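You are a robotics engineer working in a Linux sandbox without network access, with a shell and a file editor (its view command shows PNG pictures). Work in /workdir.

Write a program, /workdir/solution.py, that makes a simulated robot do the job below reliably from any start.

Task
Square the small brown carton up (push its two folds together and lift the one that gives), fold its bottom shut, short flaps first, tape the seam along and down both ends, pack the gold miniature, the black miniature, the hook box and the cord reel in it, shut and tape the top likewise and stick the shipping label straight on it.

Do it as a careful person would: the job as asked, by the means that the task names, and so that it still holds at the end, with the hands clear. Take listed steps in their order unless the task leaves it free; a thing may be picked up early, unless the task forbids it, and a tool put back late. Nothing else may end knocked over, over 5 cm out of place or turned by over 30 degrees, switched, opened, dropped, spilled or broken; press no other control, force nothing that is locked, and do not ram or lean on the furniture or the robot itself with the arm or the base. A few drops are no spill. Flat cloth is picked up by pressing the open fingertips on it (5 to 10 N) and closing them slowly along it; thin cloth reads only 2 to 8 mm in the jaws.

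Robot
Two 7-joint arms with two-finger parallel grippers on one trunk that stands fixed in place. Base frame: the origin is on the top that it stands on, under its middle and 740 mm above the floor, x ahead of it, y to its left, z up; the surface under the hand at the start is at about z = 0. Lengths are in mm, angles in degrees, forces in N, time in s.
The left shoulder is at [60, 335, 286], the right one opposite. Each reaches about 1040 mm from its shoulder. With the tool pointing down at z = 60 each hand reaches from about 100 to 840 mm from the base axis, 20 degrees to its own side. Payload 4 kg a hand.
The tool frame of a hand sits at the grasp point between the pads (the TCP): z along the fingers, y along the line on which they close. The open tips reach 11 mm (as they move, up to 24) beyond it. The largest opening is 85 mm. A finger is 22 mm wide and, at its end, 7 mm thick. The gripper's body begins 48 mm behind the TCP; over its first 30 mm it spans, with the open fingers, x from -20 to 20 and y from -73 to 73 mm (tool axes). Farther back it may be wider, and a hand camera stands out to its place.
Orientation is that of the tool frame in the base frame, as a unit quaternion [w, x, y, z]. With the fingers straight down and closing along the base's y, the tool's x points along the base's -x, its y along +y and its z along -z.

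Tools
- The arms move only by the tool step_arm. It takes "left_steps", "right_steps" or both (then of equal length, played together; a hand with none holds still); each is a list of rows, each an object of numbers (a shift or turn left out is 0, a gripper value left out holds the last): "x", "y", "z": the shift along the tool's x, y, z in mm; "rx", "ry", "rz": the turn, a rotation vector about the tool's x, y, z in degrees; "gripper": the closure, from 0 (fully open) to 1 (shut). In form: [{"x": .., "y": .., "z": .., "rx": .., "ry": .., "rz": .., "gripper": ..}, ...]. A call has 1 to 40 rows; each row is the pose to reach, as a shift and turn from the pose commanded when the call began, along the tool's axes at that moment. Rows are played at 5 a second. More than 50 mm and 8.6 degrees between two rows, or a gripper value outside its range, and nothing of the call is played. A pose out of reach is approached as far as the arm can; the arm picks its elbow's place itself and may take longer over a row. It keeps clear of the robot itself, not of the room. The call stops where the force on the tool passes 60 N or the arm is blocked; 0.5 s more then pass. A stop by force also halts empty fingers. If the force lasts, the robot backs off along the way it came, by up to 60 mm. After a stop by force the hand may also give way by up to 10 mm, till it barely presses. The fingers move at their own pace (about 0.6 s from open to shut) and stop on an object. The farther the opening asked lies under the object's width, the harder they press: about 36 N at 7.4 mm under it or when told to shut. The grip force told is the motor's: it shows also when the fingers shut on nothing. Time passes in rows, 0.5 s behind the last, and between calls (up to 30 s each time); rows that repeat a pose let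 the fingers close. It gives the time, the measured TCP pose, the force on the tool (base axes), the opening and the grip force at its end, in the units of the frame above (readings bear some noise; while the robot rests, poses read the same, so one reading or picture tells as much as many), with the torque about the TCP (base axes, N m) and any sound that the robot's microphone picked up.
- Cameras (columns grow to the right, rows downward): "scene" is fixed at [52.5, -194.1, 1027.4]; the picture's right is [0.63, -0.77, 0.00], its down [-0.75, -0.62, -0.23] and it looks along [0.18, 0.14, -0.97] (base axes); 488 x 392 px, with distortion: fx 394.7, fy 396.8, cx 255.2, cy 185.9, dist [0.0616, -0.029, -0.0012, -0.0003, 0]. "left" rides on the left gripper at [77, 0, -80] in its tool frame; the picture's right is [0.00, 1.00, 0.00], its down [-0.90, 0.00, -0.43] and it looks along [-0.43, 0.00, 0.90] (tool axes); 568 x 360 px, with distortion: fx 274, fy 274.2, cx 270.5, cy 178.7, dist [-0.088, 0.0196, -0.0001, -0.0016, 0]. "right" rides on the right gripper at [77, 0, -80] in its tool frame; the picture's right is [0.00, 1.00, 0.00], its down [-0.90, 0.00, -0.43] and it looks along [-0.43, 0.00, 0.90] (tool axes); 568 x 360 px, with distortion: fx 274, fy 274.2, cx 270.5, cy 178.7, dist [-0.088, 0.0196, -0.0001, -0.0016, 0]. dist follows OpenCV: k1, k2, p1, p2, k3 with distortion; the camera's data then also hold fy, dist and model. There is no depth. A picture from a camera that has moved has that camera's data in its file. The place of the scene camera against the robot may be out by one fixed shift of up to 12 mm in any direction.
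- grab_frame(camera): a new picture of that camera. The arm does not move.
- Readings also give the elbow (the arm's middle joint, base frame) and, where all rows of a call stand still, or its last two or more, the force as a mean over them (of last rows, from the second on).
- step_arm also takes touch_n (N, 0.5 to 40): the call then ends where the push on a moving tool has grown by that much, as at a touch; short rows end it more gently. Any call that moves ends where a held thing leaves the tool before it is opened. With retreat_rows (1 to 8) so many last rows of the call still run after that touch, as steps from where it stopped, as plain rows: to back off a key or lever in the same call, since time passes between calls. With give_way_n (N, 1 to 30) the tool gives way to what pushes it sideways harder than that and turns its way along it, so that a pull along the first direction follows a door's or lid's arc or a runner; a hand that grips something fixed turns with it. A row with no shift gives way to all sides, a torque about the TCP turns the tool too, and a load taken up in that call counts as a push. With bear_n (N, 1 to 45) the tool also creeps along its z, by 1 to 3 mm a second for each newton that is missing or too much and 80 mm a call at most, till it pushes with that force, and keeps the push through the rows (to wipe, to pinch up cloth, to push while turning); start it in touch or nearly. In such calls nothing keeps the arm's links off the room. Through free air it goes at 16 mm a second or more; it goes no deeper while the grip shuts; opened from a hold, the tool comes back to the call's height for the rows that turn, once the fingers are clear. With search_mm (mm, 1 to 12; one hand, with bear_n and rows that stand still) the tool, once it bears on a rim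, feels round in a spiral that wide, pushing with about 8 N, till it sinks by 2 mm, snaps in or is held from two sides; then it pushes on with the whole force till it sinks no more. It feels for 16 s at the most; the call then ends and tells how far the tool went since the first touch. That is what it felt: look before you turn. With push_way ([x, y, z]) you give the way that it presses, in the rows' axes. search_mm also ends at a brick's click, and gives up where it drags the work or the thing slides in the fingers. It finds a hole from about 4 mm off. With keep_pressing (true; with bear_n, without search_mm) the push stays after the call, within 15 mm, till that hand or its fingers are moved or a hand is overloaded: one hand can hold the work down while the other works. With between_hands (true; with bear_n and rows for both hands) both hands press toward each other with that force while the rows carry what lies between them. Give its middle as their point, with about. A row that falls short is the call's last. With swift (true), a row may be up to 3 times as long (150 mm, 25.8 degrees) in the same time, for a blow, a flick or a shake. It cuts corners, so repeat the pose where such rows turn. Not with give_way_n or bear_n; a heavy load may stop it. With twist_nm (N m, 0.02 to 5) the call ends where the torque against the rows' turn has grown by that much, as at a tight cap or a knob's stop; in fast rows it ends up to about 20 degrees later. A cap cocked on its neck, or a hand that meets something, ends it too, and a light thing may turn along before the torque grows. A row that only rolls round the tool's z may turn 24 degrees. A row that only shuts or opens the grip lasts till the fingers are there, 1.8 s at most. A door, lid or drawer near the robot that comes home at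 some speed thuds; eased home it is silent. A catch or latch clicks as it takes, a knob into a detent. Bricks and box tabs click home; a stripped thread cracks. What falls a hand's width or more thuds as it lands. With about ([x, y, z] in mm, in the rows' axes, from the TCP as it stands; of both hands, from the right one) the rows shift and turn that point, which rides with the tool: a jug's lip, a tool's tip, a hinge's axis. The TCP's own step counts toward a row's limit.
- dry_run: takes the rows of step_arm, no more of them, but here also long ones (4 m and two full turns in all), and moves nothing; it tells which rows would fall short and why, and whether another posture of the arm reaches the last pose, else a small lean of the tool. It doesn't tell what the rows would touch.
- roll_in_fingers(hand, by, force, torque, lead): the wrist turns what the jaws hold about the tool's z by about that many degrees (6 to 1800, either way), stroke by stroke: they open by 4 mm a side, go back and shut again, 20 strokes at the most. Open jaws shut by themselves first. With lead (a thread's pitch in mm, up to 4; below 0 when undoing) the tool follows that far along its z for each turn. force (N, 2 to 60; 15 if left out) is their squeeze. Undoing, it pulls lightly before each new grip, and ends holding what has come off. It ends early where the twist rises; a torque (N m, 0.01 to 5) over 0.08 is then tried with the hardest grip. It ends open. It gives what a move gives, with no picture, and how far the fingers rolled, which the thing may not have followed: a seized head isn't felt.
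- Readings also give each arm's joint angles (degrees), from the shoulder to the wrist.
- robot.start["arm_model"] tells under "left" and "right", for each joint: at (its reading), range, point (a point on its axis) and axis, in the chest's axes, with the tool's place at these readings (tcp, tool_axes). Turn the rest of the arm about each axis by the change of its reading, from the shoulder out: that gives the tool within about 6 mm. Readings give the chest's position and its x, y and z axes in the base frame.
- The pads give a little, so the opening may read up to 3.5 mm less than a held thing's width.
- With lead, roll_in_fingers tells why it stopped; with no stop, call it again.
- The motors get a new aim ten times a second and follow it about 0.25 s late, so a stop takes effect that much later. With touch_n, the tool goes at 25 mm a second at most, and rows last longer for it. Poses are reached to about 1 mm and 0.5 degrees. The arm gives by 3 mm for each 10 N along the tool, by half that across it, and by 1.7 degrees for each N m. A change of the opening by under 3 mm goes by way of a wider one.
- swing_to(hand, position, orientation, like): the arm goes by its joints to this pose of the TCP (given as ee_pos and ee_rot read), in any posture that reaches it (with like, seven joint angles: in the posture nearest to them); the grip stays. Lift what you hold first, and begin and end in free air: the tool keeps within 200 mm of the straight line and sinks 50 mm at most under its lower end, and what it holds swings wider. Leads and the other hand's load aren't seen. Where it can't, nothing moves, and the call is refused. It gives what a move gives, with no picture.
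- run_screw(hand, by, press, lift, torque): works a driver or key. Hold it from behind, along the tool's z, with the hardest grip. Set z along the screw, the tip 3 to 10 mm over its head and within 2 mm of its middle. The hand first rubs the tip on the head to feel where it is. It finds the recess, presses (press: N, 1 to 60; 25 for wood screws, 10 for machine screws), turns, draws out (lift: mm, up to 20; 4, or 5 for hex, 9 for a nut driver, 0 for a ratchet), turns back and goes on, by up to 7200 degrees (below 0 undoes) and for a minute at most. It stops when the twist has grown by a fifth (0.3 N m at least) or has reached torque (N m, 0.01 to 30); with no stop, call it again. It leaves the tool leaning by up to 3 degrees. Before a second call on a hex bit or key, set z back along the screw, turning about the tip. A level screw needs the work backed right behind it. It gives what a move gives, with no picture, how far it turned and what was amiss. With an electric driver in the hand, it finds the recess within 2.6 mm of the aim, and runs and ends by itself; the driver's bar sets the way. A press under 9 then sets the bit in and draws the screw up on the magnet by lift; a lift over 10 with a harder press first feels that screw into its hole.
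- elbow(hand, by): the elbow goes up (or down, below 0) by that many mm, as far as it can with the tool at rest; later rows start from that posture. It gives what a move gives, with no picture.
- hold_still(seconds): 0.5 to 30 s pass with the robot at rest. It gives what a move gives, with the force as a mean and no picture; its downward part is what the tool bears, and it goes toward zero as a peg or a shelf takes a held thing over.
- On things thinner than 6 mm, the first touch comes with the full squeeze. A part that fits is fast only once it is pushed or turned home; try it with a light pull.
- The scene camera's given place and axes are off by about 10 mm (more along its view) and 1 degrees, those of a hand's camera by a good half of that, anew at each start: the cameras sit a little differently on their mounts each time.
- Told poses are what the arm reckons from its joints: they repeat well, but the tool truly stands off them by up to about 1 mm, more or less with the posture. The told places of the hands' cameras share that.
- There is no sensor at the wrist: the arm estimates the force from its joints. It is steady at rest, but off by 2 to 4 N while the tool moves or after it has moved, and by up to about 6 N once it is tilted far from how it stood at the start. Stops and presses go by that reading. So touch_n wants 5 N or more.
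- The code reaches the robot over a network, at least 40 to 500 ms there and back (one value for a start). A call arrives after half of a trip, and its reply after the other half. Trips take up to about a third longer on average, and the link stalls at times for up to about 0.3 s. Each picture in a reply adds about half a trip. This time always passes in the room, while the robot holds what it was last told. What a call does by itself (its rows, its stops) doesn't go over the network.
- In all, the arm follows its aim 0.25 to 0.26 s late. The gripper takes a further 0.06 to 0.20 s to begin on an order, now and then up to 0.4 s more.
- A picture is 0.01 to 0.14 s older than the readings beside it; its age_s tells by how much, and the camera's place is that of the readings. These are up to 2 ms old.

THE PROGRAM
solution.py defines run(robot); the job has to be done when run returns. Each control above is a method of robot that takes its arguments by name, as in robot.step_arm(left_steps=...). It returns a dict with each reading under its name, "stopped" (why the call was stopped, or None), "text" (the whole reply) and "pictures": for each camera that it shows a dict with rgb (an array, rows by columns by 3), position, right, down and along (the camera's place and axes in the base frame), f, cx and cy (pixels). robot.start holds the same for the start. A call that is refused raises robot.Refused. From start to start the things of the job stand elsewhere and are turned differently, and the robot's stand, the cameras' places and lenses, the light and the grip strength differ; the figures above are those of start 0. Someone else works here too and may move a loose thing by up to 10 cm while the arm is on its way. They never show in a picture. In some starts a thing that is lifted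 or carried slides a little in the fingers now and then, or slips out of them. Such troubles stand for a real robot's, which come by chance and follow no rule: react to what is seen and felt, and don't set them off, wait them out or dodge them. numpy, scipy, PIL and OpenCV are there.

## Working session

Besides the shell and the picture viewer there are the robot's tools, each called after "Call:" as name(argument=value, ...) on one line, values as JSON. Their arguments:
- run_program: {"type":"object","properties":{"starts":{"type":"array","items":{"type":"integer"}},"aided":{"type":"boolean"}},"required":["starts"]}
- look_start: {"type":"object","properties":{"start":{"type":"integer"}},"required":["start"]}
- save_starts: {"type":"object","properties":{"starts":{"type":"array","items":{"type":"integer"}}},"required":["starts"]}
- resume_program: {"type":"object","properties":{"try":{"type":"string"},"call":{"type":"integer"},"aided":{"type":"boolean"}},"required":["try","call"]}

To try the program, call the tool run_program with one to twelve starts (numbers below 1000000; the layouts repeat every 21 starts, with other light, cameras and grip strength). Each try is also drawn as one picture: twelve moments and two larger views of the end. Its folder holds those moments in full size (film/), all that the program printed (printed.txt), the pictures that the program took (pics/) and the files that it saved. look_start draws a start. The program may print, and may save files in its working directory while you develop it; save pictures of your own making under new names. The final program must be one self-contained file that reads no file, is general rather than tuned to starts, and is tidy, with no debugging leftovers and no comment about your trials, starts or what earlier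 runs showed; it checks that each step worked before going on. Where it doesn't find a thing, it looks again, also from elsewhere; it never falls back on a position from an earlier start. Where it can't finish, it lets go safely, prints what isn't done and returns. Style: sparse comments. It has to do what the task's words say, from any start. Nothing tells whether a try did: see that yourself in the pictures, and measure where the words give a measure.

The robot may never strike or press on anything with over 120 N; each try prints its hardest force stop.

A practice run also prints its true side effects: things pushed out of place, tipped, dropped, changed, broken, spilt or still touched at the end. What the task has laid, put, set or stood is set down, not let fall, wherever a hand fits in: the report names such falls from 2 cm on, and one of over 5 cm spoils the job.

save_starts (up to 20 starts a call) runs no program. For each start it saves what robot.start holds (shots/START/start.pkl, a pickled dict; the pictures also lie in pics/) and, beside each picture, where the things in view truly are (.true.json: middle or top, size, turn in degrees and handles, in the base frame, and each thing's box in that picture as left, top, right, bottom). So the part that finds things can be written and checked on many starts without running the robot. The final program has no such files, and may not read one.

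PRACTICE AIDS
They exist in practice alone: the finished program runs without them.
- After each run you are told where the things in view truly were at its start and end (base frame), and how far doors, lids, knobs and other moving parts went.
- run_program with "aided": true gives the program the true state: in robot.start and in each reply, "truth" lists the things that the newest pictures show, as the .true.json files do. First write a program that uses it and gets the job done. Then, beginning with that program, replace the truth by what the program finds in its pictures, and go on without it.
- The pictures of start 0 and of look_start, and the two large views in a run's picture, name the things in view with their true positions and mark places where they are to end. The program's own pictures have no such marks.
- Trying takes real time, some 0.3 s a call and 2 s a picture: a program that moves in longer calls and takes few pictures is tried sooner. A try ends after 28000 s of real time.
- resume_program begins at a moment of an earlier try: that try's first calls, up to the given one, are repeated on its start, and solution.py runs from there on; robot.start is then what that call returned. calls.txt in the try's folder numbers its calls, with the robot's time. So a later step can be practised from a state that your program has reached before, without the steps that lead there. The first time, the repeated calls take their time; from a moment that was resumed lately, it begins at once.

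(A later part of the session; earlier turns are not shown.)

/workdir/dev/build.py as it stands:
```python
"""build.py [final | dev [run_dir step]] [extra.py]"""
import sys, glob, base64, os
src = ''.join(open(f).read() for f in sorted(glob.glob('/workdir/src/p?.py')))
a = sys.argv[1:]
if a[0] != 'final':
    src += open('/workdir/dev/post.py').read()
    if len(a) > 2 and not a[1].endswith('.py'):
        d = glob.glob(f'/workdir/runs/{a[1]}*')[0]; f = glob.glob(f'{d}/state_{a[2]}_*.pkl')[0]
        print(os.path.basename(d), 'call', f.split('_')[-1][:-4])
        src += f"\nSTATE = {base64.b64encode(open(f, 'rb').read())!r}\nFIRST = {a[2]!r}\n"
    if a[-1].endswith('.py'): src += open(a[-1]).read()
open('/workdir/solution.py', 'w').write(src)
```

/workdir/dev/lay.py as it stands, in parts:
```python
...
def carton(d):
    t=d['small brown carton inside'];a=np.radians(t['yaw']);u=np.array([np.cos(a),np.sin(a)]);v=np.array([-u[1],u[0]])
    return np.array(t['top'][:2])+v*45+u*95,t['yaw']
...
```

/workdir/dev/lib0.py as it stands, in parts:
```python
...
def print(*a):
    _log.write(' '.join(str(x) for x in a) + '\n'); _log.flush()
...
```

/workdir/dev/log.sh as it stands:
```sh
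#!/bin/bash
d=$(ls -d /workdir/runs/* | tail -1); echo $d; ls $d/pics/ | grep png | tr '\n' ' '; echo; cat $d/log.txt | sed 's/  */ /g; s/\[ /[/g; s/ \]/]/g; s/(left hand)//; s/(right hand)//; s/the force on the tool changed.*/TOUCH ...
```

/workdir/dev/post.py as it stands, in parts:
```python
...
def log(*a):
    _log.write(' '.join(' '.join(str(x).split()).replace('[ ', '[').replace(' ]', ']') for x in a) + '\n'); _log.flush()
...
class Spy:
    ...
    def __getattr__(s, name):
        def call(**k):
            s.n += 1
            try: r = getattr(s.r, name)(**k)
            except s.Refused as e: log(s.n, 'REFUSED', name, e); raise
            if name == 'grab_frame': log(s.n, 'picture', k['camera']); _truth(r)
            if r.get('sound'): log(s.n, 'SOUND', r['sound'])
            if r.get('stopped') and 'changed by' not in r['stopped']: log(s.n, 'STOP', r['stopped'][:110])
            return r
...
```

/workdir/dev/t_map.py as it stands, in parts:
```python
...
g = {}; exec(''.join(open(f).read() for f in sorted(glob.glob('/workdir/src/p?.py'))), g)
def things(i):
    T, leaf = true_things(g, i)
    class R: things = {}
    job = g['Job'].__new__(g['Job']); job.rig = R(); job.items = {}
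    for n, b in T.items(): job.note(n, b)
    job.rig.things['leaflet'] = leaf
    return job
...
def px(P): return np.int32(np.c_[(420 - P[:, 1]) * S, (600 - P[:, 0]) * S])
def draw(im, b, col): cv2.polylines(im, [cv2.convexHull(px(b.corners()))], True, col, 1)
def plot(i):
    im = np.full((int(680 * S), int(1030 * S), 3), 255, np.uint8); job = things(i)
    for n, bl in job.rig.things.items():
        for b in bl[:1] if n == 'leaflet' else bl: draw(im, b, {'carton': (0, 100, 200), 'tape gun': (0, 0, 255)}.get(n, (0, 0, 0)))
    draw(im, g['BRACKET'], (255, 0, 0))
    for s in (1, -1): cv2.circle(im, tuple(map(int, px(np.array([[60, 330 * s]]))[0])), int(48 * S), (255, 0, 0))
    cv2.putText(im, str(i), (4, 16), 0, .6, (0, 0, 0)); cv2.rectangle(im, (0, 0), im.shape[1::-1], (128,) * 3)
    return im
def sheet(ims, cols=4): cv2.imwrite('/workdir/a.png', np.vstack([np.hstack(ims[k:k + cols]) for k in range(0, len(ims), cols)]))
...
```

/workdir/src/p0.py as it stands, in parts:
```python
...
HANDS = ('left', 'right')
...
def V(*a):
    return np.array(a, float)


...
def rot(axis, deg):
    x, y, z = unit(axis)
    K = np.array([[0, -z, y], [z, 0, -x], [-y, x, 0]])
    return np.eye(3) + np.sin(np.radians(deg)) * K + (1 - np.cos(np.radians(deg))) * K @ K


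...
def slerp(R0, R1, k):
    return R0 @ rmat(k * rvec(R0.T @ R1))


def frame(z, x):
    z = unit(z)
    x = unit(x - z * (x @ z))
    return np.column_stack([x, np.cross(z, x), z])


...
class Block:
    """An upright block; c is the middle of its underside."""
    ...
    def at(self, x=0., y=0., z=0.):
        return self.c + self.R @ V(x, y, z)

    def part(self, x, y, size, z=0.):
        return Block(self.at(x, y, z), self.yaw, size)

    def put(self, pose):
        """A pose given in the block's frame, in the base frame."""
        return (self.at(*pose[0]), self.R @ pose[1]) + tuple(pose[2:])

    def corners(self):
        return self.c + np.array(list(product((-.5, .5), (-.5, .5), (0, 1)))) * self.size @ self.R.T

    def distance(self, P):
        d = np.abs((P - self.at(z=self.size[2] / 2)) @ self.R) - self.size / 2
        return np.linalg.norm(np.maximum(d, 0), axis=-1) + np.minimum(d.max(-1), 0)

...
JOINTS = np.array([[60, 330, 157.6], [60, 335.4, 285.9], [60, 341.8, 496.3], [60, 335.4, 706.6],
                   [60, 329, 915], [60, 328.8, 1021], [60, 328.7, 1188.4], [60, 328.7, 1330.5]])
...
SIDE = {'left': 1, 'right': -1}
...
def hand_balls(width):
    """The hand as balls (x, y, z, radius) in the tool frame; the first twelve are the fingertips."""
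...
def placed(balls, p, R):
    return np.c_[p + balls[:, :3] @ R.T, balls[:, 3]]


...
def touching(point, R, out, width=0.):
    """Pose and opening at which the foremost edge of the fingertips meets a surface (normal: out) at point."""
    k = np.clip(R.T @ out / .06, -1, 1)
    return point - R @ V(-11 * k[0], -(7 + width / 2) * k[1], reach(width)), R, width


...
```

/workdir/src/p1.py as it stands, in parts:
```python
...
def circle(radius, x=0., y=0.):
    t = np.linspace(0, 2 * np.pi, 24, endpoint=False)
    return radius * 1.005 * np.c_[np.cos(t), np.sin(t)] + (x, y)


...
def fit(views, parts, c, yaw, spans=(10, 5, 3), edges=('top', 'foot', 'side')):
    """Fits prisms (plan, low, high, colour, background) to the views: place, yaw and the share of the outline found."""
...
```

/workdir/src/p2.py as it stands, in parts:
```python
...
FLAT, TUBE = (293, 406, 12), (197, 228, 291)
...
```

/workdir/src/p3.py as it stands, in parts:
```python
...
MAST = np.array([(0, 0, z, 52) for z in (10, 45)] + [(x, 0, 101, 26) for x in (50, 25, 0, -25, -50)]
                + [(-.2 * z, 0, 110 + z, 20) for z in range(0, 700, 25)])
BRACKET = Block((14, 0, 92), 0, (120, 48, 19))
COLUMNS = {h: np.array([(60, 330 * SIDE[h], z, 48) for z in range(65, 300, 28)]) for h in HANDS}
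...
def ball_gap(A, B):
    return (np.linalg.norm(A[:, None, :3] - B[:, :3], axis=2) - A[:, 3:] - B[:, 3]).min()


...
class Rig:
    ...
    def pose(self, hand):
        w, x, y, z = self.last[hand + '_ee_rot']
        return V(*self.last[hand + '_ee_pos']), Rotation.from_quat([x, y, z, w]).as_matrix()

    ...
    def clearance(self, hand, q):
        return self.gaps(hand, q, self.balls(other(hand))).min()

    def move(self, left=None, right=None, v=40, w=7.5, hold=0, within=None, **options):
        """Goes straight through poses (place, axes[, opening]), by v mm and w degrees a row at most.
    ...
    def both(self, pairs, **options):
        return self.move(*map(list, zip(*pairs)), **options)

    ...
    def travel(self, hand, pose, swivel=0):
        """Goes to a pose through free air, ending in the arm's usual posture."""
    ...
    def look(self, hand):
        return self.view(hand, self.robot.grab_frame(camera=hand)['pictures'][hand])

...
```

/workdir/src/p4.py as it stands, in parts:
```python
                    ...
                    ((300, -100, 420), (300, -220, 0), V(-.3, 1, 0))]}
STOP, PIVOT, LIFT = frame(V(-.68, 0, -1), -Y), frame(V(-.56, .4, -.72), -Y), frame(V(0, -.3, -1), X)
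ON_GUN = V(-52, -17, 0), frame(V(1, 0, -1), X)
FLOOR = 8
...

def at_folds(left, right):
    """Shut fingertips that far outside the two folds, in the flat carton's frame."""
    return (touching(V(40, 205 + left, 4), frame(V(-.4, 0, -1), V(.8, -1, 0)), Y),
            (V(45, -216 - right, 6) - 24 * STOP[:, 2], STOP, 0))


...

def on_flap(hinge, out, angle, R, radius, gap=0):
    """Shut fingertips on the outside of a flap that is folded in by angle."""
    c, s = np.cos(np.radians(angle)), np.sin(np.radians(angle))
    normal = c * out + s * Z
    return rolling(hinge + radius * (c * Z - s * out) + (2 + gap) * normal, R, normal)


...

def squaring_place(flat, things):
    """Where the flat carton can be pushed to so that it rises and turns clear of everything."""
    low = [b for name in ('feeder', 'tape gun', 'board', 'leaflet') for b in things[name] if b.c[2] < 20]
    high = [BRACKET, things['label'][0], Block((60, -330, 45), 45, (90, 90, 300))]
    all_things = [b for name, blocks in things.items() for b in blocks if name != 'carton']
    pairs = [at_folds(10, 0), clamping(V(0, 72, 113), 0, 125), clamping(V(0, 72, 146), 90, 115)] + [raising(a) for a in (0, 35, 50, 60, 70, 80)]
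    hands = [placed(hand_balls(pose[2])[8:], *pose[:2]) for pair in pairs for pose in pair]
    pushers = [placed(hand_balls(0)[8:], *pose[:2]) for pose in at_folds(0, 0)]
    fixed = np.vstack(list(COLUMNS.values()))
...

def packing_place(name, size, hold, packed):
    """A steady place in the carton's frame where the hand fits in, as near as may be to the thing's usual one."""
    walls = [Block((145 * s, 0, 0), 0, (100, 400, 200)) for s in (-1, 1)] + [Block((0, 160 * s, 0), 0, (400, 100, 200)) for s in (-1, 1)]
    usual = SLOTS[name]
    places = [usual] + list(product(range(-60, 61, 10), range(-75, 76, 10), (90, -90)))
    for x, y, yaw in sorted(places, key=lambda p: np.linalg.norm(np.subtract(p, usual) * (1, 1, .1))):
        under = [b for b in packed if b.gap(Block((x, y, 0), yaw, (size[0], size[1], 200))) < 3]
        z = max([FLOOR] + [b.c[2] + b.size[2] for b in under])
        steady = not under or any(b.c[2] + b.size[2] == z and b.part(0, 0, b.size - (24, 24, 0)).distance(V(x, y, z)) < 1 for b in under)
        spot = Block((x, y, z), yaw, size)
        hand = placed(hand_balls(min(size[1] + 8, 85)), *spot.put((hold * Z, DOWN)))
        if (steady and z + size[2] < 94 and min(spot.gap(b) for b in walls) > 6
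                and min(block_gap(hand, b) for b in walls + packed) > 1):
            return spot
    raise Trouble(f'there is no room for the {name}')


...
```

View /workdir/m0.png

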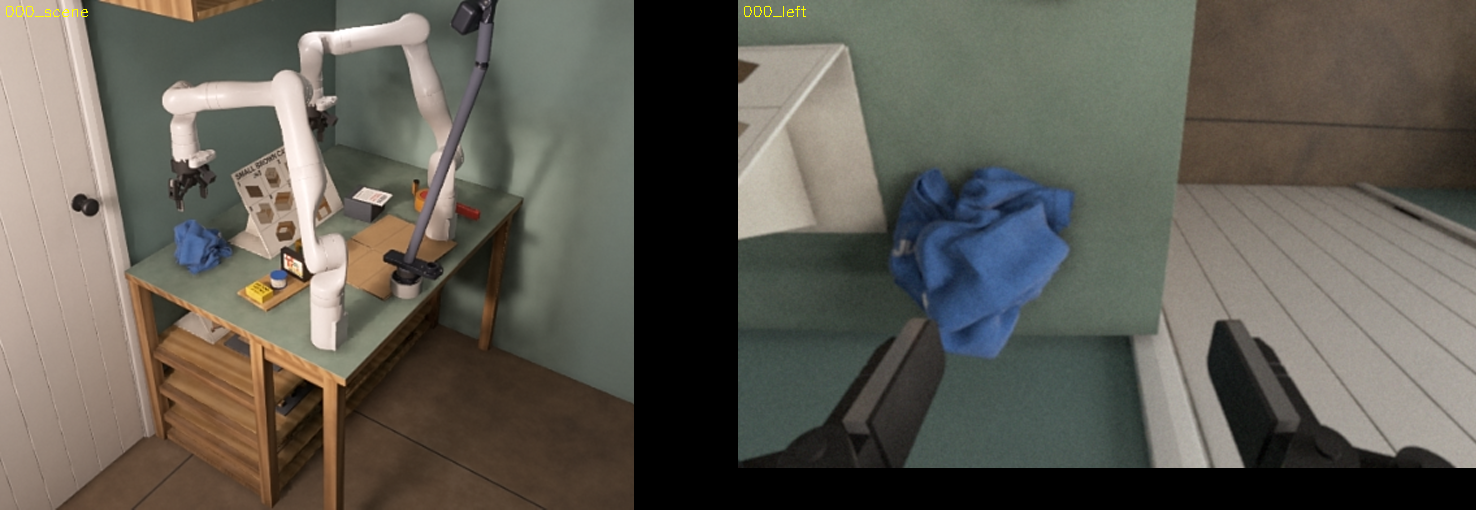

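```bash
cd /workdir; cat > /tmp/e.py <<'E'
def custom(job, rig):
    flat = job.flat
    def on_top(z): return touching(V(40, 110, z), frame(V(-.2, -.2, -1), X), Z), touching(V(70, -70, z), frame(V(-.3, .1, -1), -Y), Z)
    for h, p in zip(HANDS, on_top(120)): rig.travel(h, flat.put(p))
    rig.move(*on_top(120), within=flat, hold=2)
    rig.move(*on_top(22), within=flat, v=25)
    for z in (12, 9, 7, 5): rig.move(*on_top(z), within=flat, v=3, hold=2)
    rig.look('left')
    def slide(a, b, z):
        way = [Block(a.c + (b.c - a.c) * k, a.yaw + (b.yaw - a.yaw) * k, FLAT) for k in np.linspace(0, 1, 14)]
        rig.both([[at.put(p) for p in on_top(z)] for at in way[1:]], hold=2)
        rig.look('left'); log('want body', b.at(0, 95), b.yaw - 90)
    b = Block(flat.c + V(60, 50, 0), flat.yaw - 22, FLAT)
    slide(flat, b, 5)
    rig.move(*on_top(7), within=b, v=3, hold=2)
    slide(b, flat, 7)
    rig.move(*on_top(3), within=flat, v=3, hold=2)
    slide(flat, b, 3)
    rig.move(*on_top(100), within=b); rig.look('left')
E
python3 dev/build.py dev 045 1 /tmp/e.py
```

```text
045_start12 call 27
```

Call:
resume_program(try="045_start12", call=27, aided=true)

```text
start 12: the program ran to its end; ended at 113 s after 20 calls; force stops 0; side effects: none; picture: runs/046_start12/film.png
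truly, at the start (base frame, mm): gold miniature middle [250.0, 284.0, 51.0], turned 51.0 degrees; small brown carton inside top [70.0, -71.0, 99.0], turned -90.0 degrees; black miniature middle [300.0, 243.0, 51.0], turned 51.0 degrees; hook box middle [415.0, 150.0, 24.0], turned 51.0 degrees; cord reel middle [354.0, 200.0, 30.0], turned 51.0 degrees; shipping label middle [339.0, -346.0, 75.0], turned -90.0 degrees; carton leaflet middle [540.0, -166.0, 133.0], turned -90.0 degrees; order board middle [335.0, 215.0, 6.0], turned 51.0 degrees; label feeder middle [365.0, -346.0, 38.0], turned -90.0 degrees; small brown carton left top flap middle [210.0, -56.0, 9.0], turned to 0.0 degrees (shut 90.0, open 0.0); small brown carton front top flap middle [214.0, -71.0, 2.0], turned to 0.0 degrees (shut 90.0, open 0.0); blue team shirt middle [654.0, 220.0, 31.0], its own corners (two of the hem, then the upper outer ends) [[686.0, 232.0, 9.0], [660.0, 238.0, 1.0], [596.0, 307.0, 1.0], [681.0, 121.0, 2.0]], the middle of its top edge [610.0, 204.0, 2.0], 21% lying open; small brown carton back top flap middle [214.0, -261.0, 12.0], turned to 0.0 degrees (shut 90.0, open 0.0)
truly, at the end (base frame, mm): small brown carton middle [195.0, -31.0, 2.0], turned -109.0 degrees; gold miniature middle [250.0, 284.0, 51.0], turned 51.0 degrees; small brown carton inside top [153.0, -17.0, 99.0], turned -109.0 degrees; black miniature middle [300.0, 243.0, 51.0], turned 51.0 degrees; hook box middle [415.0, 150.0, 24.0], turned 51.0 degrees; cord reel middle [354.0, 200.0, 30.0], turned 51.0 degrees; shipping label middle [339.0, -346.0, 75.0], turned -90.0 degrees; small brown carton back top flap middle [228.0, -242.0, 12.0], turned to 0.3 degrees (shut 90.0, open 0.0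); small brown carton left top flap middle [290.0, -47.0, 9.0], turned to 0.2 degrees (shut 90.0, open 0.0); small brown carton left wall middle [200.0, -16.0, 9.0], turned to 2.0 degrees (shut 90.0, open 0.0); small brown carton front top flap middle [289.0, -62.0, 2.0], turned to 0.1 degrees (shut 90.0, open 0.0); small brown carton back wall middle [135.0, -211.0, 12.0], turned to 178.0 degrees (shut 90.0, open 0.0); small brown carton left bottom flap middle [110.0, 14.0, 9.0], turned to 0.0 degrees (shut 90.0, open 0.0); small brown carton front bottom flap middle [102.0, 1.0, 2.0], turned to 0.0 degrees (shut 90.0, open 0.0); small brown carton back bottom flap middle [41.0, -179.0, 12.0], turned to 0.0 degrees (shut 90.0, open 0.0); label feeder middle [365.0, -346.0, 38.0], turned -90.0 degrees
truly, parts that move: small brown carton left top flap turns from 90 (shut) to 0 (open) degrees: 0 at the start, 0 to 0.3 on the way, 0.2 at the end; small brown carton front top flap turns from 90 (shut) to 0 (open) degrees: 0 at the start, 0 to 0.1 on the way, 0.1 at the end; small brown carton back top flap turns from 90 (shut) to 0 (open) degrees: 0 at the start, 0 to 0.4 on the way, 0.3 at the end; small brown carton back wall turns from 90 (shut) to 0 (open) degrees: 178 at the start, 178 to 178 on the way, 178 at the end; small brown carton back bottom flap turns from 90 (shut) to 0 (open) degrees: 0 at the start, 0 to 0 on the way, 0 at the end; small brown carton left wall turns from 90 (shut) to 0 (open) degrees: 2 at the start, 2 to 2 on the way, 2 at the end; small brown carton left bottom flap turns from 90 (shut) to 0 (open) degrees: 0 at the start, 0 to 0 on the way, 0 at the end; small brown carton front bottom flap turns from 90 (shut) to 0 (open) degrees: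 0 at the start, 0 to 0 on the way, 0 at the end
```

```bash
cd /workdir; dev/log.sh 150
```

```text
/workdir/runs/046_start12
037_right.png 051_left.png 053_left.png 057_left.png 060_left.png 063_left.png 
T W=2 black miniature[300,243,51]/51/0 carton leaflet[540,-166,133]/-90/0 cord reel[354,200,30]/51/0 gold miniature[250,284,51]/51/0 hook box[415,150,
29 75s travel l [148 -58 146] d [-0.7 0.2 -0.6] F [2 0 0] w 85.3 q [65 21 0 117 -24 38 -46]
30 86s travel r [184 -228 146] d [-0.6 -0. 0.3] F [0 1 -2] w 85.3 q [18 7 -1 140 -14 48 -99]
31 88s l [149 -58 146] d [-0.2 0.3 -0.3] F [1 -1 0] w 0.0
31 88s r [184 -228 146] d [-0.5 0.1 0.2] F [0 3 -2] w 0.0
T W=2 in[70,-71,99]/-90 red tape gun[130,-481,29]/5/0
32 93s l [148 -58 48] d [-0.4 0.3 -0.1] F [1 1 2] w 0.0
32 93s r [186 -227 48] d [2. 1. 0.] F [0 0 -1] w 0.0
T W=2 in[70,-71,99]/-90
33 94s l [148 -58 44] d [-0.5 0.1 5.3] F [1 0 2] w 0.0
33 94s r [186 -227 46] d [1.8 0.8 8.1] F [0 1 -2] w 0.0
34 95s l [148 -58 40] d [-0.5 -0.1 4.8] F [0 -1 1] w 0.0
34 95s r [187 -227 43] d [2.6 0.9 8.] F [0 2 -1] w 0.0
35 96s l [148 -58 38] d [-0.3 0.2 5.] F [0 -1 1] w 0.0
35 96s r [187 -227 41] d [2.9 1.1 8.3] F [0 1 -1] w 0.0
36 98s l [149 -58 36] d [-0.1 -0. 5.] F [0 -1 2] w 0.0
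36 98s r [188 -227 40] d [3.3 1. 8.9] F [1 1 -2] w 0.0
37 picture left
T W=2 body[115,-71,2]/-90/0 in[70,-71,99]/-90
38 102s l [247 -29 36] d [0.7 0.3 4.9] F [0 0 1] w 0.0
38 102s r [218 -199 38] d [2.4 0.4 7.6] F [0 0 -1] w 0.0
39 picture left
want body [210.4 -28.3 0.] -112.34470549369271
40 103s l [247 -29 38] d [0.5 0. 4.8] F [1 0 0] w 0.0
40 103s r [218 -199 41] d [1.9 0.4 7.7] F [0 1 -1] w 0.0
41 107s l [149 -58 38] d [0. 0.6 5.] F [1 1 0] w 0.0
41 107s r [186 -227 41] d [2. 1.2 8.4] F [1 1 -3] w 0.0
42 picture left
want body [114.9 -71.1 0.] -90.34470549369271
43 108s l [149 -58 36] d [0. 0.3 6.4] F [0 2 4] w 0.0
43 108s r [187 -226 38] d [2.8 1.4 9.4] F [1 1 1] w 0.0
44 112s l [247 -29 36] d [-0.1 0. 6.3] F [-2 0 4] w 0.0
44 112s r [217 -200 38] d [1. -0.1 8.9] F [-1 1 4] w 0.0
T W=2 body[195,-31,2]/-109/0 in[153,-17,99]/-109
45 picture left
want body [210.4 -28.3 0.] -112.34470549369271
46 113s l [247 -29 132] d [0.3 -0.1 5.4] F [0 0 0] w 0.0
46 113s r [218 -199 134] d [2.2 0.2 7.7] F [0 0 -2] w 0.0
47 picture left
```

```bash
cd /workdir; ls runs/046_start12; grep -n -E "^ *(32|33|34)\b" runs/046_start12/calls.txt | cut -c1-600; grep -rh -i "short\|reach" runs/0[0-4]*/log.txt runs/0[0-4]*/printed.txt 2>/dev/null | grep -v fold_short | cut -c1-260 | sort | uniq | head
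```

```text
calls.txt
film
film.png
log.txt
pics
printed.txt
solution.py
32:32 92.8 s step_arm
33:33 93.8 s step_arm
34:34 94.9 s step_arm
-27 45 -45 every row is in reach
-27 50 -42 every row is in reach
-27 58 -38 every row is in reach
0 45 -45 every row is in reach
0 50 -42 every row is in reach
0 58 -38 every row is in reach
== shorts
SHORT 25.9, 0.1, 100.0, -10.8, 72.3, -36.2]
SHORT ght_grip_force: 18.9
SHORT t of reach, approached as far as the arm can: row 2 (row 2: joint 6 at its end (1 is at the shoulder); short by 7.0 mm and 0.0 degrees)
```

```bash
cd /workdir; python3 - <<'E'
s=open('dev/post.py').read()
s=s.replace("""            if r.get('sound')""","""            for line in r.get('text', '').split('\\n'):
                if 'short' in line or 'reach' in line: log(s.n, 'SHORT', line[-200:])
            if r.get('sound')""")
open('dev/post.py','w').write(s)
E
cat > /tmp/e.py <<'E'
def custom(job, rig):
    flat = job.flat
    def on_top(z): return touching(V(40, 110, z), frame(V(-.2, -.2, -1), X), Z), touching(V(70, -70, z), frame(V(-.3, .1, -1), -Y), Z)
    for h, p in zip(HANDS, on_top(120)): rig.travel(h, flat.put(p))
    rig.move(*on_top(120), within=flat, hold=2)
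    rig.move(*on_top(22), within=flat, v=25); log(rig.last['text'])
    for z in (12, 9): rig.move(*on_top(z), within=flat, v=3, hold=2); log(rig.last['text'][:500])
    def on_top(z): return touching(V(40, 150, z), frame(V(-.2, -.2, -1), X), Z), touching(V(70, -70, z), frame(V(-.6, .1, -1), -Y), Z)
    for h in HANDS: rig.aim[h] = rig.pose(h)
    rig.move(*on_top(60), within=flat, v=25)
    for h, p in zip(HANDS, on_top(120)): rig.travel(h, flat.put(p))
    rig.move(*on_top(22), within=flat, v=25)
    for z in (12, 9, 7): rig.move(*on_top(z), within=flat, v=3, hold=2)
    rig.look('left')
    def slide(a, b, z):
        way = [Block(a.c + (b.c - a.c) * k, a.yaw + (b.yaw - a.yaw) * k, FLAT) for k in np.linspace(0, 1, 14)]
        rig.both([[at.put(p) for p in on_top(z)] for at in way[1:]], hold=2)
        rig.look('right'); log('want body', b.at(0, 95), b.yaw - 90)
    b = Block(flat.c + V(60, 50, 0), flat.yaw - 22, FLAT)
    slide(flat, b, 7)
    rig.move(*on_top(5), within=b, v=3, hold=2)
    slide(b, flat, 5)
    rig.move(*on_top(100), within=flat); rig.look('right')
E
python3 dev/build.py dev 045 1 /tmp/e.py
```

```text
045_start12 call 27
```

Call:
resume_program(try="045_start12", call=27, aided=true)

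```text
start 12: the program ran to its end; ended at 118 s after 23 calls; force stops 0; side effects: none; picture: runs/047_start12/film.png
truly, at the start (base frame, mm): gold miniature middle [250.0, 284.0, 51.0], turned 51.0 degrees; small brown carton inside top [70.0, -71.0, 99.0], turned -90.0 degrees; black miniature middle [300.0, 243.0, 51.0], turned 51.0 degrees; hook box middle [415.0, 150.0, 24.0], turned 51.0 degrees; cord reel middle [354.0, 200.0, 30.0], turned 51.0 degrees; shipping label middle [339.0, -346.0, 75.0], turned -90.0 degrees; carton leaflet middle [540.0, -166.0, 133.0], turned -90.0 degrees; order board middle [335.0, 215.0, 6.0], turned 51.0 degrees; label feeder middle [365.0, -346.0, 38.0], turned -90.0 degrees; small brown carton left top flap middle [210.0, -56.0, 9.0], turned to 0.0 degrees (shut 90.0, open 0.0); small brown carton front top flap middle [214.0, -71.0, 2.0], turned to 0.0 degrees (shut 90.0, open 0.0); blue team shirt middle [654.0, 220.0, 31.0], its own corners (two of the hem, then the upper outer ends) [[686.0, 232.0, 9.0], [660.0, 238.0, 1.0], [596.0, 307.0, 1.0], [681.0, 121.0, 2.0]], the middle of its top edge [610.0, 204.0, 2.0], 21% lying open; small brown carton back top flap middle [214.0, -261.0, 12.0], turned to 0.0 degrees (shut 90.0, open 0.0)
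truly, at the end (base frame, mm): small brown carton middle [115.0, -72.0, 2.0], turned -89.0 degrees; gold miniature middle [250.0, 284.0, 51.0], turned 51.0 degrees; small brown carton inside top [70.0, -73.0, 99.0], turned -89.0 degrees; black miniature middle [300.0, 243.0, 51.0], turned 51.0 degrees; shipping label middle [339.0, -346.0, 75.0], turned -90.0 degrees; small brown carton back top flap middle [216.0, -260.0, 12.0], turned to 0.3 degrees (shut 90.0, open 0.0); small brown carton left wall middle [114.0, -57.0, 9.0], turned to 2.0 degrees (shut 90.0, open 0.0); small brown carton left top flap middle [209.0, -55.0, 9.0], turned to 0.1 degrees (shut 90.0, open 0.0); small brown carton back wall middle [118.0, -262.0, 12.0], turned to 178.0 degrees (shut 90.0, open 0.0); small brown carton front top flap middle [213.0, -70.0, 2.0], turned to 0.1 degrees (shut 90.0, open 0.0); small brown carton left bottom flap middle [19.0, -58.0, 9.0], turned to 0.0 degrees (shut 90.0, open 0.0); small brown carton front bottom flap middle [16.0, -74.0, 2.0], turned to -0.0 degrees (shut 90.0, open 0.0); small brown carton back bottom flap middle [19.0, -263.0, 12.0], turned to 0.0 degrees (shut 90.0, open 0.0); label feeder middle [365.0, -346.0, 38.0], turned -90.0 degrees; red tape gun middle [130.0, -481.0, 29.0], turned 5.0 degrees; order board middle [335.0, 215.0, 6.0], turned 51.0 degrees
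truly, parts that move: small brown carton left top flap turns from 90 (shut) to 0 (open) degrees: 0 at the start, 0 to 0.1 on the way, 0.1 at the end; small brown carton front top flap turns from 90 (shut) to 0 (open) degrees: 0 at the start, 0 to 0.1 on the way, 0.1 at the end; small brown carton back top flap turns from 90 (shut) to 0 (open) degrees: 0 at the start, 0 to 0.3 on the way, 0.3 at the end; small brown carton back wall turns from 90 (shut) to 0 (open) degrees: 178 at the start, 178 to 178 on the way, 178 at the end; small brown carton left wall turns from 90 (shut) to 0 (open) degrees: 2 at the start, 2 to 2 on the way, 2 at the end; small brown carton back bottom flap turns from 90 (shut) to 0 (open) degrees: 0 at the start, 0 to 0 on the way, 0 at the end; small brown carton left bottom flap turns from 90 (shut) to 0 (open) degrees: 0 at the start, 0 to 0 on the way, 0 at the end; small brown carton front bottom flap turns from 90 (shut) to 0 (open) degrees: 0 at the start, 0 to 0 on the way, -0 at the end
```

```bash
cd /workdir; dev/log.sh 900 | sed -n '8,60p'
```

```text
T W=2 body[115,-71,2]/-90/0 in[70,-71,99]/-90
32 93s l [149 -58 49] d [0.2 0.1 0.3] F [1 1 2] w 0.0
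32 93s r [186 -227 48] d [1.9 1.1 0.4] F [0 0 -1] w 0.0
time: 92.8 left_ee_pos: [149.0, -58.1, 48.8] left_ee_rot: [0.097, 0.991, -0.014, -0.096] left_force: [1.4, 0.8, 1.8] left_torque: [-0.1, 0.13, -0.19] left_grip_width: 0.0 left_grip_force: 19.0 left_joint angles: [60.5, 34.4, -6.8, 122.2, -31.7, 21.0, -34.9] left_elbow: [181.0, 126.1, 633.0] right_ee_pos: [186.3, -226.8, 48.3] right_ee_rot: [-0.072, -0.692, 0.705, 0.137] right_force: [0.5, 0.0, -1.0] right_torque: [0.12, 0.16, -0.21] right_grip_width: 0.0 right_grip_force: 17.1 right_joint angles: [-23.2, 47.1, -61.8, 145.0, 53.5, 33.6, -175.7] right_elbow: [336.0, -457.8, 577.0] left joints allow a turn about the tool's z of: [310.0, -170.0] right joints allow a turn about the tool's z of: [0.0, 0.0] chest position: [0.0, -0.1, 285.7] chest axes: [[1.0, 0.0, 0.0], [0.0, 1.0, 0.0], [0.0, 0.0, 1.0]]
33 SHORT right hand out of reach, approached as far as the arm can: row 2 (row 2: joint 4, 7 at its end (1 is at the shoulder); short by 4.0 mm and 0.0 degrees)
33 94s l [149 -58 43] d [0.2 0.2 4.7] F [1 0 1] w 0.0
33 94s r [187 -227 46] d [2.7 1. 8.6] F [0 1 -2] w 0.0
time: 93.8 left_ee_pos: [149.0, -58.0, 43.2] left_ee_rot: [0.097, 0.991, -0.014, -0.096] left_force: [0.7, 0.0, 1.4] left_torque: [0.11, 0.05, -0.18] left_grip_width: 0.0 left_grip_force: 18.5 left_joint angles: [60.2, 35.2, -7.3, 122.3, -32.0, 20.0, -34.4] left_elbow: [185.1, 123.0, 630.1] right_ee_pos: [187.1, -226.9, 46.5] right_ee_rot: [-0.071, -0.691, 0.706, 0.137] right_force: [0.3, 0.9, -1.8] right_torque: [0.14, 0.31, -0.22] right_grip_width: 0.0 right_grip_force: 17.4 right_joint angles
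34 95s l [149 -58 40] d [0. -0.3 4.8] F [0 -1 1] w 0.0
34 95s r [188 -227 44] d [3.2 0.9 8.9] F [0 1 -1] w 0.0
time: 94.9 left_ee_pos: [148.8, -58.5, 40.3] left_ee_rot: [0.097, 0.991, -0.014, -0.096] left_force: [-0.1, -0.6, 0.6] left_mean force: [0.02, -0.6, 0.6] left_torque: [0.09, 0.0, -0.06] left_grip_width: 0.0 left_grip_force: 18.4 left_joint angles: [60.0, 35.7, -7.6, 122.3, -32.1, 19.5, -34.2] left_elbow: [186.9, 121.0, 627.9] right_ee_pos: [187.6, -227.0, 43.8] right_ee_rot: [-0.071, -0.691, 0.706, 0.137] right_force: [0.1, 1.0, -0.9] right_mean force: [-0.08, 0.75, -0.8] right_torque: [0.15, 0.
35 96s l [149 -18 86] d [0.3 0.7 -0.] F [1 -1 0] w 0.0
35 96s r [189 -227 84] d [-1.3 0.3 -1.2] F [0 2 -2] w 0.0
36 98s travel l [149 -18 146] d [0.4 -0.3 -0.1] F [0 0 2] w 0.0 q [61 18 -2 123 -25 37 -42]
38 102s travel r [190 -227 145] d [-0.2 0.6 -0.1] F [0 2 -1] w 0.0 q [15 20 0 130 -14 60 -95]
39 103s l [149 -18 49] d [-0.1 0.1 0.2] F [-1 1 2] w 0.0
39 103s r [190 -228 46] d [-0.6 -0.6 -0.4] F [0 3 -1] w 0.0
40 105s l [149 -18 39] d [-0. -0.1 0.1] F [0 1 1] w 0.0
40 105s r [190 -228 38] d [-0.4 0.1 0.6] F [0 3 -1] w 0.0
41 106s l [149 -18 36] d [0.2 -0.1 0.7] F [0 0 3] w 0.0
41 106s r [190 -228 36] d [-0.2 0.1 1.9] F [1 2 3] w 0.0
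T W=2 body[115,-71,3]/-90/1 in[70,-72,99]/-90
42 108s l [149 -18 35] d [0.4 -0.1 1.3] F [0 1 5] w 0.0
42 108s r [190 -227 36] d [-0.2 0.3 3.9] F [1 2 8] w 0.0
T W=2 body[115,-71,2]/-90/0 in[70,-71,99]/-90
43 picture left
44 111s l [261 8 35] d [-0.9 0. 1.4] F [-2 -1 3] w 0.0
44 111s r [218 -203 35] d [-3.8 -0.8 3.5] F [-4 -1 12] w 0.0
T W=2 body[200,-30,2]/-110/0 in[158,-15,99]/-110
45 picture right
want body [210.4 -28.3 0.] -112.34470549369271
46 112s l [261 8 34] d [-0.8 0.2 2.8] F [-2 0 7] w 0.0
46 112s r [218 -202 35] d [-3.7 -0.7 5.5] F [-3 -1 15] w 0.0
47 116s l [151 -18 34] d [2.1 -0.2 2.9] F [4 0 8] w 0.0
47 116s r [194 -226 35] d [3.1 1.2 5.5] F [6 5 15] w 0.0
T W=2 body[115,-72,2]/-89/0 in[70,-73,99]/-89
48 picture right
want body [114.9 -71.1 0.] -90.34470549369271
49 117s l [149 -18 126] d [-0.3 0.5 -0.1] F [0 -1 0] w 0.0
49 117s r [191 -228 125] d [-0. -0.3 0.2] F [1 3 -2] w 0.0
50 picture right
```

```bash
cd /workdir; python3 - <<'E'
s=open('src/p4.py').read()
a=s.index("def at_folds"); b=s.index("def on_flap")
s=s[:a]+s[b:]
a=s.index("def squaring_place"); b=s.index("def packing_place")
s=s[:a]+s[b:]
s=s.replace("STOP, PIVOT, LIFT = frame(V(-.68, 0, -1), -Y), frame(V(-.56, .4, -.72), -Y), frame(V(0, -.3, -1), X)\n","LIFT = frame(V(0, -.3, -1), X)\n")
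s+='''

class Rise:
    """How the flat carton slides while it is squared up, and how the hands stand to it meanwhile.

    In the sliding frame the left fold stays at y = 205 and the right fold comes toward it."""
    ANGLES = (0, 8, 14, 20, 26, 33, 41, 50, 60, 70, 80)
    USUAL = V(20, 40, -.68, 0, -.78, .55, -.9, .55, 45)
    LEAST, MOST = V(-30, 0, -1, 0, -1, .25, -1.3, .4, 0), V(40, 42, 0, .4, 0, 1, 0, 1.2, 60)

    def __init__(self, x):
        self.knots, self.fold, self.z = x[:12].reshape(4, 3), 205, 3
        self.left_x, self.right_x = x[12:14]
        self.leans = [frame(V(a, b, -1), -Y) for a, b in x[14:20].reshape(3, 2)]
        self.roll = x[20]

    def place(self, angle):
        x, y, yaw = (np.interp(angle, (8, 26, 50, 80), column) for column in self.knots.T)
        return Block((x, y, 0), yaw, FLAT)

    def tube(self):
        return self.place(80).part(0, self.fold - 220 * np.cos(np.radians(80)) - 97, (TUBE[2], TUBE[0], TUBE[1]))

    def lifting(self, y, z):
        """The half-open left hand with the pad of its outer finger at y and the tip at z."""
        return V(self.left_x, y, z) - LIFT @ V(0, 22.5 * np.sign(LIFT[1, 1]), 21), LIFT, 45

    def stopping(self, y, z=6, k=0):
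        R = slerp(*self.leans[:2], k)
        return V(self.right_x, y, z) - R @ V(-11, 0, 24), R, 0

    def hands(self, angle):
        """Past 80 degrees the carton stays and only the left hand goes on."""
        squeeze = np.interp(angle, [4, 10, 18, 33, 50, 70, 80], [9.2, 6.3, 4.2, 2.9, 1.7, .8, 0])
        k, at = np.interp(angle, [30, 80], [0, 1]), self.place(angle)
        t, pushed = np.radians(angle), np.radians(min(angle, 80))
        return (at.put(self.lifting(self.fold - squeeze + 220 * (np.cos(t) - np.cos(pushed)),
                                    self.z + 220 * np.sin(t) - np.interp(angle, [20, 70], [0, 3]))),
                at.put(self.stopping(self.fold - 410 + squeeze + 220 * (1 - np.cos(pushed)), 6 + 8 * k, k)))

    def clamping(self, z, angle, half):
        """Both hands on the tube's side walls as it turns upright: the left turns it, the right is a pivot."""
        Q, tube = rot(Y, angle), self.tube()
        P = z * Z + Q @ V(-12, 0, 52)
        return (tube.put(touching(P + half * Y, Q @ rot(Y, -self.roll) @ frame(-Y, X), Y, 85)),
                tube.put(touching(P - half * Y, self.leans[2], -Y)))

    def outside(self, P, angle):
        """How far points are outside the carton."""
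        at, t = self.place(angle), np.radians(angle)
        x, y, z = ((P - at.c) @ at.R).T
        y = y - 205 + 220 * np.cos(np.radians(min(angle, 80)))
        slant, over = y * np.sin(t) - z * np.cos(t), 220 * np.cos(t)
        return np.max([np.abs(x) - 146, z - 220 * np.sin(t) - 10, slant, -slant - 190 * np.sin(t) - 6,
                       y - max(over, 0), min(over, 0) - 190 - y], 0)


def edge_points(block):
    C = block.corners()
    return np.vstack([np.linspace(C[i], C[j], int(np.linalg.norm(C[i] - C[j]) / 14) + 2)
                      for i, j in combinations(range(8), 2) if i ^ j in (1, 2, 4)])


def plan_rise(flat, things, from_here):
    """The Rise that keeps carton and hands clearest of everything, and its least clearance."""
    blocks = [b for name, thing in things.items() for b in thing if name != 'carton'] + [BRACKET]
    points = np.vstack([edge_points(b) for b in blocks] + [np.c_[circle(48, 60, -330), np.full(24, z)] for z in range(32, 300, 25)])
    points = points[(points[:, 0] < 600) & (points[:, 2] < 250)]
    fixed = np.vstack([*COLUMNS.values(), MAST[2:]])
    balls = {width: hand_balls(width)[6:] for width in (0, 45, 85)}
    here = V(*flat.c[:2], flat.yaw)

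    def rise_of(x):
        return Rise(np.r_[here if from_here else x[:3], x[3:]])

    def clearances(x):
        rise = rise_of(x)
        at, standing = rise.place(0), rise.tube().part(0, 0, (TUBE[1], TUBE[0], TUBE[2]))
        pairs = [rise.hands(a) for a in Rise.ANGLES] + [(at.put(rise.lifting(218, 3)), at.put(rise.stopping(-215)))]
        pairs += [rise.clamping(113, 0, 120), rise.clamping(200, 45, 95), rise.clamping(146, 90, 115)]
        gaps = [rise.outside(points, a).min() for a in Rise.ANGLES + (100, 126)] + [standing.distance(points).min()]
        gaps += [Block(flat.c + (at.c - flat.c) * k, flat.yaw + (at.yaw - flat.yaw) * k, FLAT).distance(points).min() + 10 for k in (.4, .7)]
        for hand, poses in zip(HANDS, zip(*pairs)):
            B = np.array([placed(balls[width], p, R) for p, R, width in poses])
            gaps += list((np.min([b.distance(B[..., :3]) for b in blocks], 0) - B[..., 3]).min(1))
            gaps += [ball_gap(b, fixed) - 20 for b in B]
            gaps += list(np.linalg.norm(B[:, -1, :3] - JOINTS[1] * V(1, SIDE[hand], 1), axis=1) - 244)
        return np.array(gaps + [(rise.outside(b[6:, :3], a) - b[6:, 3]).min() + 6 for b, a in zip(B, Rise.ANGLES)])

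    def misfit(x):
        knots = np.vstack([here, rise_of(x).knots]) * (1, 1, 4)
        return np.r_[np.maximum(16 - clearances(x), 0), .02 * np.diff(knots, axis=0).ravel(), .02 * (knots[-1] - (190, -110, -120)),
                     2 * (x[12:] - Rise.USUAL) / (Rise.MOST - Rise.LEAST)]

    fits = []
    for end in ((200, -120, -30), (230, -60, -15), (200, -130, -55)):
        x = np.r_[np.linspace(here, end, 3).ravel(), end, np.clip(Rise.USUAL, Rise.LEAST + .01, Rise.MOST - .01)]
        fits.append(least_squares(misfit, x, bounds=(np.r_[[-np.inf] * 12, Rise.LEAST], np.r_[[np.inf] * 12, Rise.MOST]), max_nfev=25, ftol=.002,
                                  x_scale=np.r_[[40, 40, 10] * 4, (Rise.MOST - Rise.LEAST) / 3]))
        if clearances(fits[-1].x).min() > 12:
            break
    x = min(fits, key=lambda fit: fit.cost).x
    return rise_of(x), clearances(x).min()
'''
open('src/p4.py','w').write(s)
E
cat > dev/t_rise.py <<'E'
import sys, time; sys.path.insert(0, '/workdir/dev')
from t_map import *
np.set_printoptions(precision=0, suppress=True, linewidth=200)
ims = []
for i in map(int, sys.argv[1:]) if sys.argv[1:] else range(20):
    job = things(i); flat = job.rig.things['carton'][0]; im = plot(i)
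    for here in (True, False):
        t = time.time(); r, room = g['plan_rise'](flat, job.rig.things, here)
        print(i, here, f'{time.time() - t:.0f}s room {room:.1f}', *r.knots, round(r.left_x), round(r.right_x), *[np.round(-100 * R[:2, 2] / R[2, 2]) for R in r.leans], round(r.roll), flush=True)
        if room > 9: break
    draw(im, r.place(0), (0, 200, 0)); draw(im, r.tube(), (200, 0, 200)); ims.append(im)
    for a in r.ANGLES:
        for p in r.hands(a): cv2.circle(im, tuple(map(int, px(p[0][None])[0])), 2, (200, 0, 200), -1)
if len(ims) == 20: sheet(ims)
E
OMP_NUM_THREADS=1 python3 dev/t_rise.py
```

```text
0 True 7s room -16.3 [ 119. -198.   -8.] [ 169. -114.  -17.] [283. -12. -38.] [243. -75.  -4.] 16 36 [-69.   0.] [-25.  29.] [-90.  55.] 45
0 False 7s room 2.4 [ 137. -152.  -10.] [203. -98. -30.] [250. -18. -30.] [236. -66.  -5.] 21 38 [-77.   0.] [-26.  30.] [-90.  55.] 45
1 True 7s room 4.9 [ 149. -158.   -9.] [241. -59. -33.] [254. -48. -36.] [233. -57. -14.] 20 27 [-71.   0.] [-68.  44.] [-90.  55.] 33
1 False 4s room 14.0 [ 161. -140.  -12.] [240. -48. -32.] [261. -16. -35.] [233. -56. -13.] 20 31 [-67.   2.] [-71.  65.] [-90.  55.] 42
2 True 9s room -3.1 [ 136. -187.  -10.] [ 191. -126.  -21.] [229. -44. -25.] [224. -86. -10.] 20 24 [-73.   1.] [-46.  61.] [-90.  55.] 44
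2 False 10s room 1.8 [ 143. -168.   -8.] [ 193. -121.  -23.] [241. -29. -29.] [224. -81.  -9.] 20 26 [-73.   3.] [-50.  64.] [-90.  55.] 49
3 True 7s room -20.9 [ 116. -171.  -31.] [ 179. -162.  -22.] [ 199. -122.  -32.] [ 193. -137.  -26.] 20 42 [-99.  25.] [-63.  41.] [-90.  41.] 45
3 False 9s room 3.7 [ 109. -191.   -5.] [ 190. -136.  -24.] [ 197. -126.  -30.] [ 200. -131.  -22.] 19 32 [-84.   1.] [-62.  40.] [-87.  51.] 41
4 True 7s room -3.0 [ 152. -194.   -3.] [215. -91. -24.] [237. -52. -27.] [ 229. -124.  -14.] 20 24 [-63.   0.] [-47.  43.] [-90.  55.] 56
4 False 8s room 6.1 [ 154. -169.   -5.] [ 211. -104.  -27.] [237. -53. -27.] [ 222. -123.  -14.] 35 25 [-72.   2.] [-57.  31.] [-90.  55.] 60
5 True 6s room -10.0 [ 115. -166.    0.] [ 201. -133.  -24.] [ 209. -114.  -30.] [ 207. -118.  -29.] 40 36 [-72.   0.] [-76.  53.] [-96.  53.] 41
5 False 7s room 13.1 [ 156. -152.  -11.] [ 209. -151.  -31.] [226. -87. -32.] [ 209. -128.  -33.] 4 36 [-80.   1.] [-76.  44.] [-113.   45.] 25
6 True 6s room -1.4 [ 129. -231.  -11.] [236. -83. -32.] [ 188. -153.  -26.] [ 213. -118.  -39.] 20 35 [-65.   0.] [-76.  30.] [-121.   42.] 7
6 False 8s room 11.1 [ 170. -183.  -18.] [ 209. -122.  -27.] [ 188. -154.  -26.] [220. -96. -32.] 20 34 [-67.   1.] [-72.  42.] [-98.  52.] 45
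7 True 7s room -7.7 [ 152. -210.  -11.] [232. -85. -27.] [228. -78. -26.] [ 209. -142.  -16.] 20 28 [-58.   0.] [-63.  51.] [-90.  55.] 60
7 False 6s room 1.4 [ 180. -174.  -17.] [226. -83. -33.] [239. -58. -19.] [ 210. -157.  -24.] 20 32 [-75.   2.] [-54.  36.] [-76.  61.] 56
8 True 5s room -10.0 [ 115. -166.    0.] [221. -92. -25.] [ 211. -113.  -29.] [ 207. -118.  -29.] 40 36 [-67.   0.] [-74.  53.] [-97.  53.] 45
8 False 4s room 15.9 [ 187. -143.  -17.] [225. -96. -26.] [235. -57. -21.] [221. -93. -25.] 20 24 [-63.   2.] [-76.  63.] [-88.  56.] 45
9 True 6s room -10.0 [ 115. -166.    0.] [230. -74. -27.] [228. -82. -29.] [ 221. -106.  -13.] 40 38 [-57.   0.] [-73.  52.] [-90.  55.] 31
9 False 5s room 15.2 [ 190. -148.  -18.] [240. -23. -28.] [250. -65. -24.] [ 216. -123.  -14.] 23 31 [-71.   1.] [-64.  56.] [-90.  55.] 45
10 True 7s room -0.1 [ 116. -224.   -4.] [ 204. -108.  -20.] [238. -62. -10.] [ 308. -105.    2.] 20 15 [-66.   0.] [-47.  32.] [-90.  55.] 41
10 False 7s room 0.0 [ 182. -158.  -24.] [ 189. -155.  -26.] [ 212. -106.  -32.] [ 225. -149.  -30.] 20 40 [-79.   1.] [-62.  43.] [-93.  53.] 45
11 True 10s room -7.3 [ 146. -126.   -6.] [ 189. -139.  -22.] [ 210. -107.  -32.] [ 202. -121.  -29.] 37 29 [-73.   1.] [-76.  25.] [-125.   59.] 41
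11 False 8s room -0.8 [ 167. -128.  -15.] [ 189. -140.  -22.] [ 206. -112.  -30.] [ 201. -122.  -30.] -10 34 [-71.   0.] [-72.  38.] [-106.   48.] 44
12 True 6s room -10.0 [ 115. -166.    0.] [237. -56. -26.] [ 211. -123.  -30.] [ 209. -113.  -30.] 40 34 [-67.   0.] [-79.  55.] [-97.  50.] 44
12 False 5s room 13.5 [ 174. -135.  -17.] [238. -50. -27.] [246. -57. -27.] [224. -82. -24.] 21 38 [-67.   1.] [-77.  52.] [-90.  55.] 45
13 True 8s room -10.0 [ 115. -166.    0.] [ 201. -138.  -24.] [ 192. -159.  -23.] [ 199. -131.  -30.] 40 33 [-65.   1.] [-64.  31.] [-110.   43.] 33
13 False 8s room 6.5 [ 165. -164.   -9.] [ 200. -138.  -24.] [ 210. -120.  -30.] [ 203. -127.  -28.] 22 33 [-71.   0.] [-75.  45.] [-99.  52.] 45
14 True 6s room -6.7 [ 135. -141.  -14.] [ 187. -111.  -25.] [221. -55. -31.] [217. -79. -16.] 18 34 [-90.   0.] [-46.  49.] [-90.  55.] 43
14 False 8s room -2.3 [ 148. -127.   -8.] [204. -71. -28.] [234. -22. -28.] [230. -80. -14.] 34 19 [-83.   0.] [-30.  37.] [-90.  55.] 40
15 True 8s room -8.0 [ 121. -190.  -17.] [ 184. -157.  -24.] [213. -99. -33.] [ 201. -124.  -28.] 18 39 [-86.   0.] [-61.  37.] [-97.  52.] 45
15 False 6s room 4.0 [ 116. -185.   -7.] [ 195. -133.  -24.] [ 188. -146.  -25.] [ 201. -124.  -28.] 14 39 [-68.   1.] [-67.  46.] [-96.  53.] 45
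16 True 5s room -10.0 [ 115. -166.    0.] [230. -73. -25.] [240. -46. -19.] [221. -92. -24.] 40 27 [-65.   0.] [-69.  67.] [-90.  55.] 58
16 False 5s room 14.4 [ 167. -139.  -10.] [245. -17. -28.] [246. -65. -21.] [222. -94. -25.] 23 36 [-66.   1.] [-76.  56.] [-90.  55.] 55
17 True 8s room -9.8 [ 119. -190.  -14.] [ 180. -152.  -24.] [ 196. -122.  -31.] [ 207. -109.  -31.] 20 39 [-84.   0.] [-71.  45.] [-102.   51.] 45
17 False 7s room 4.8 [ 160. -122.  -13.] [ 199. -112.  -26.] [267. -26. -44.] [233. -86. -23.] 21 34 [-71.   0.] [-83.  35.] [-90.  55.] 57
18 True 6s room -19.8 [ 115. -166.    0.] [ 208. -147.  -29.] [ 214. -129.  -32.] [ 207. -144.  -26.] 12 33 [-81.   0.] [-61.  41.] [-94.  54.] 41
18 False 7s room -7.7 [ 128. -188.    2.] [ 190. -153.  -23.] [ 210. -120.  -29.] [ 210. -134.  -29.] 24 37 [-67.   1.] [-73.  56.] [-95.  53.] 44
19 True 6s room -0.1 [ 121. -214.   -8.] [ 212. -111.  -25.] [239. -58. -31.] [230. -96. -21.] 20 41 [-56.   0.] [-79.  50.] [-90.  55.] 46
19 False 2s room 13.2 [ 177. -184.  -18.] [ 205. -129.  -27.] [ 200. -133.  -27.] [ 207. -119.  -28.] 20 35 [-69.   1.] [-72.  53.] [-95.  54.] 41
```

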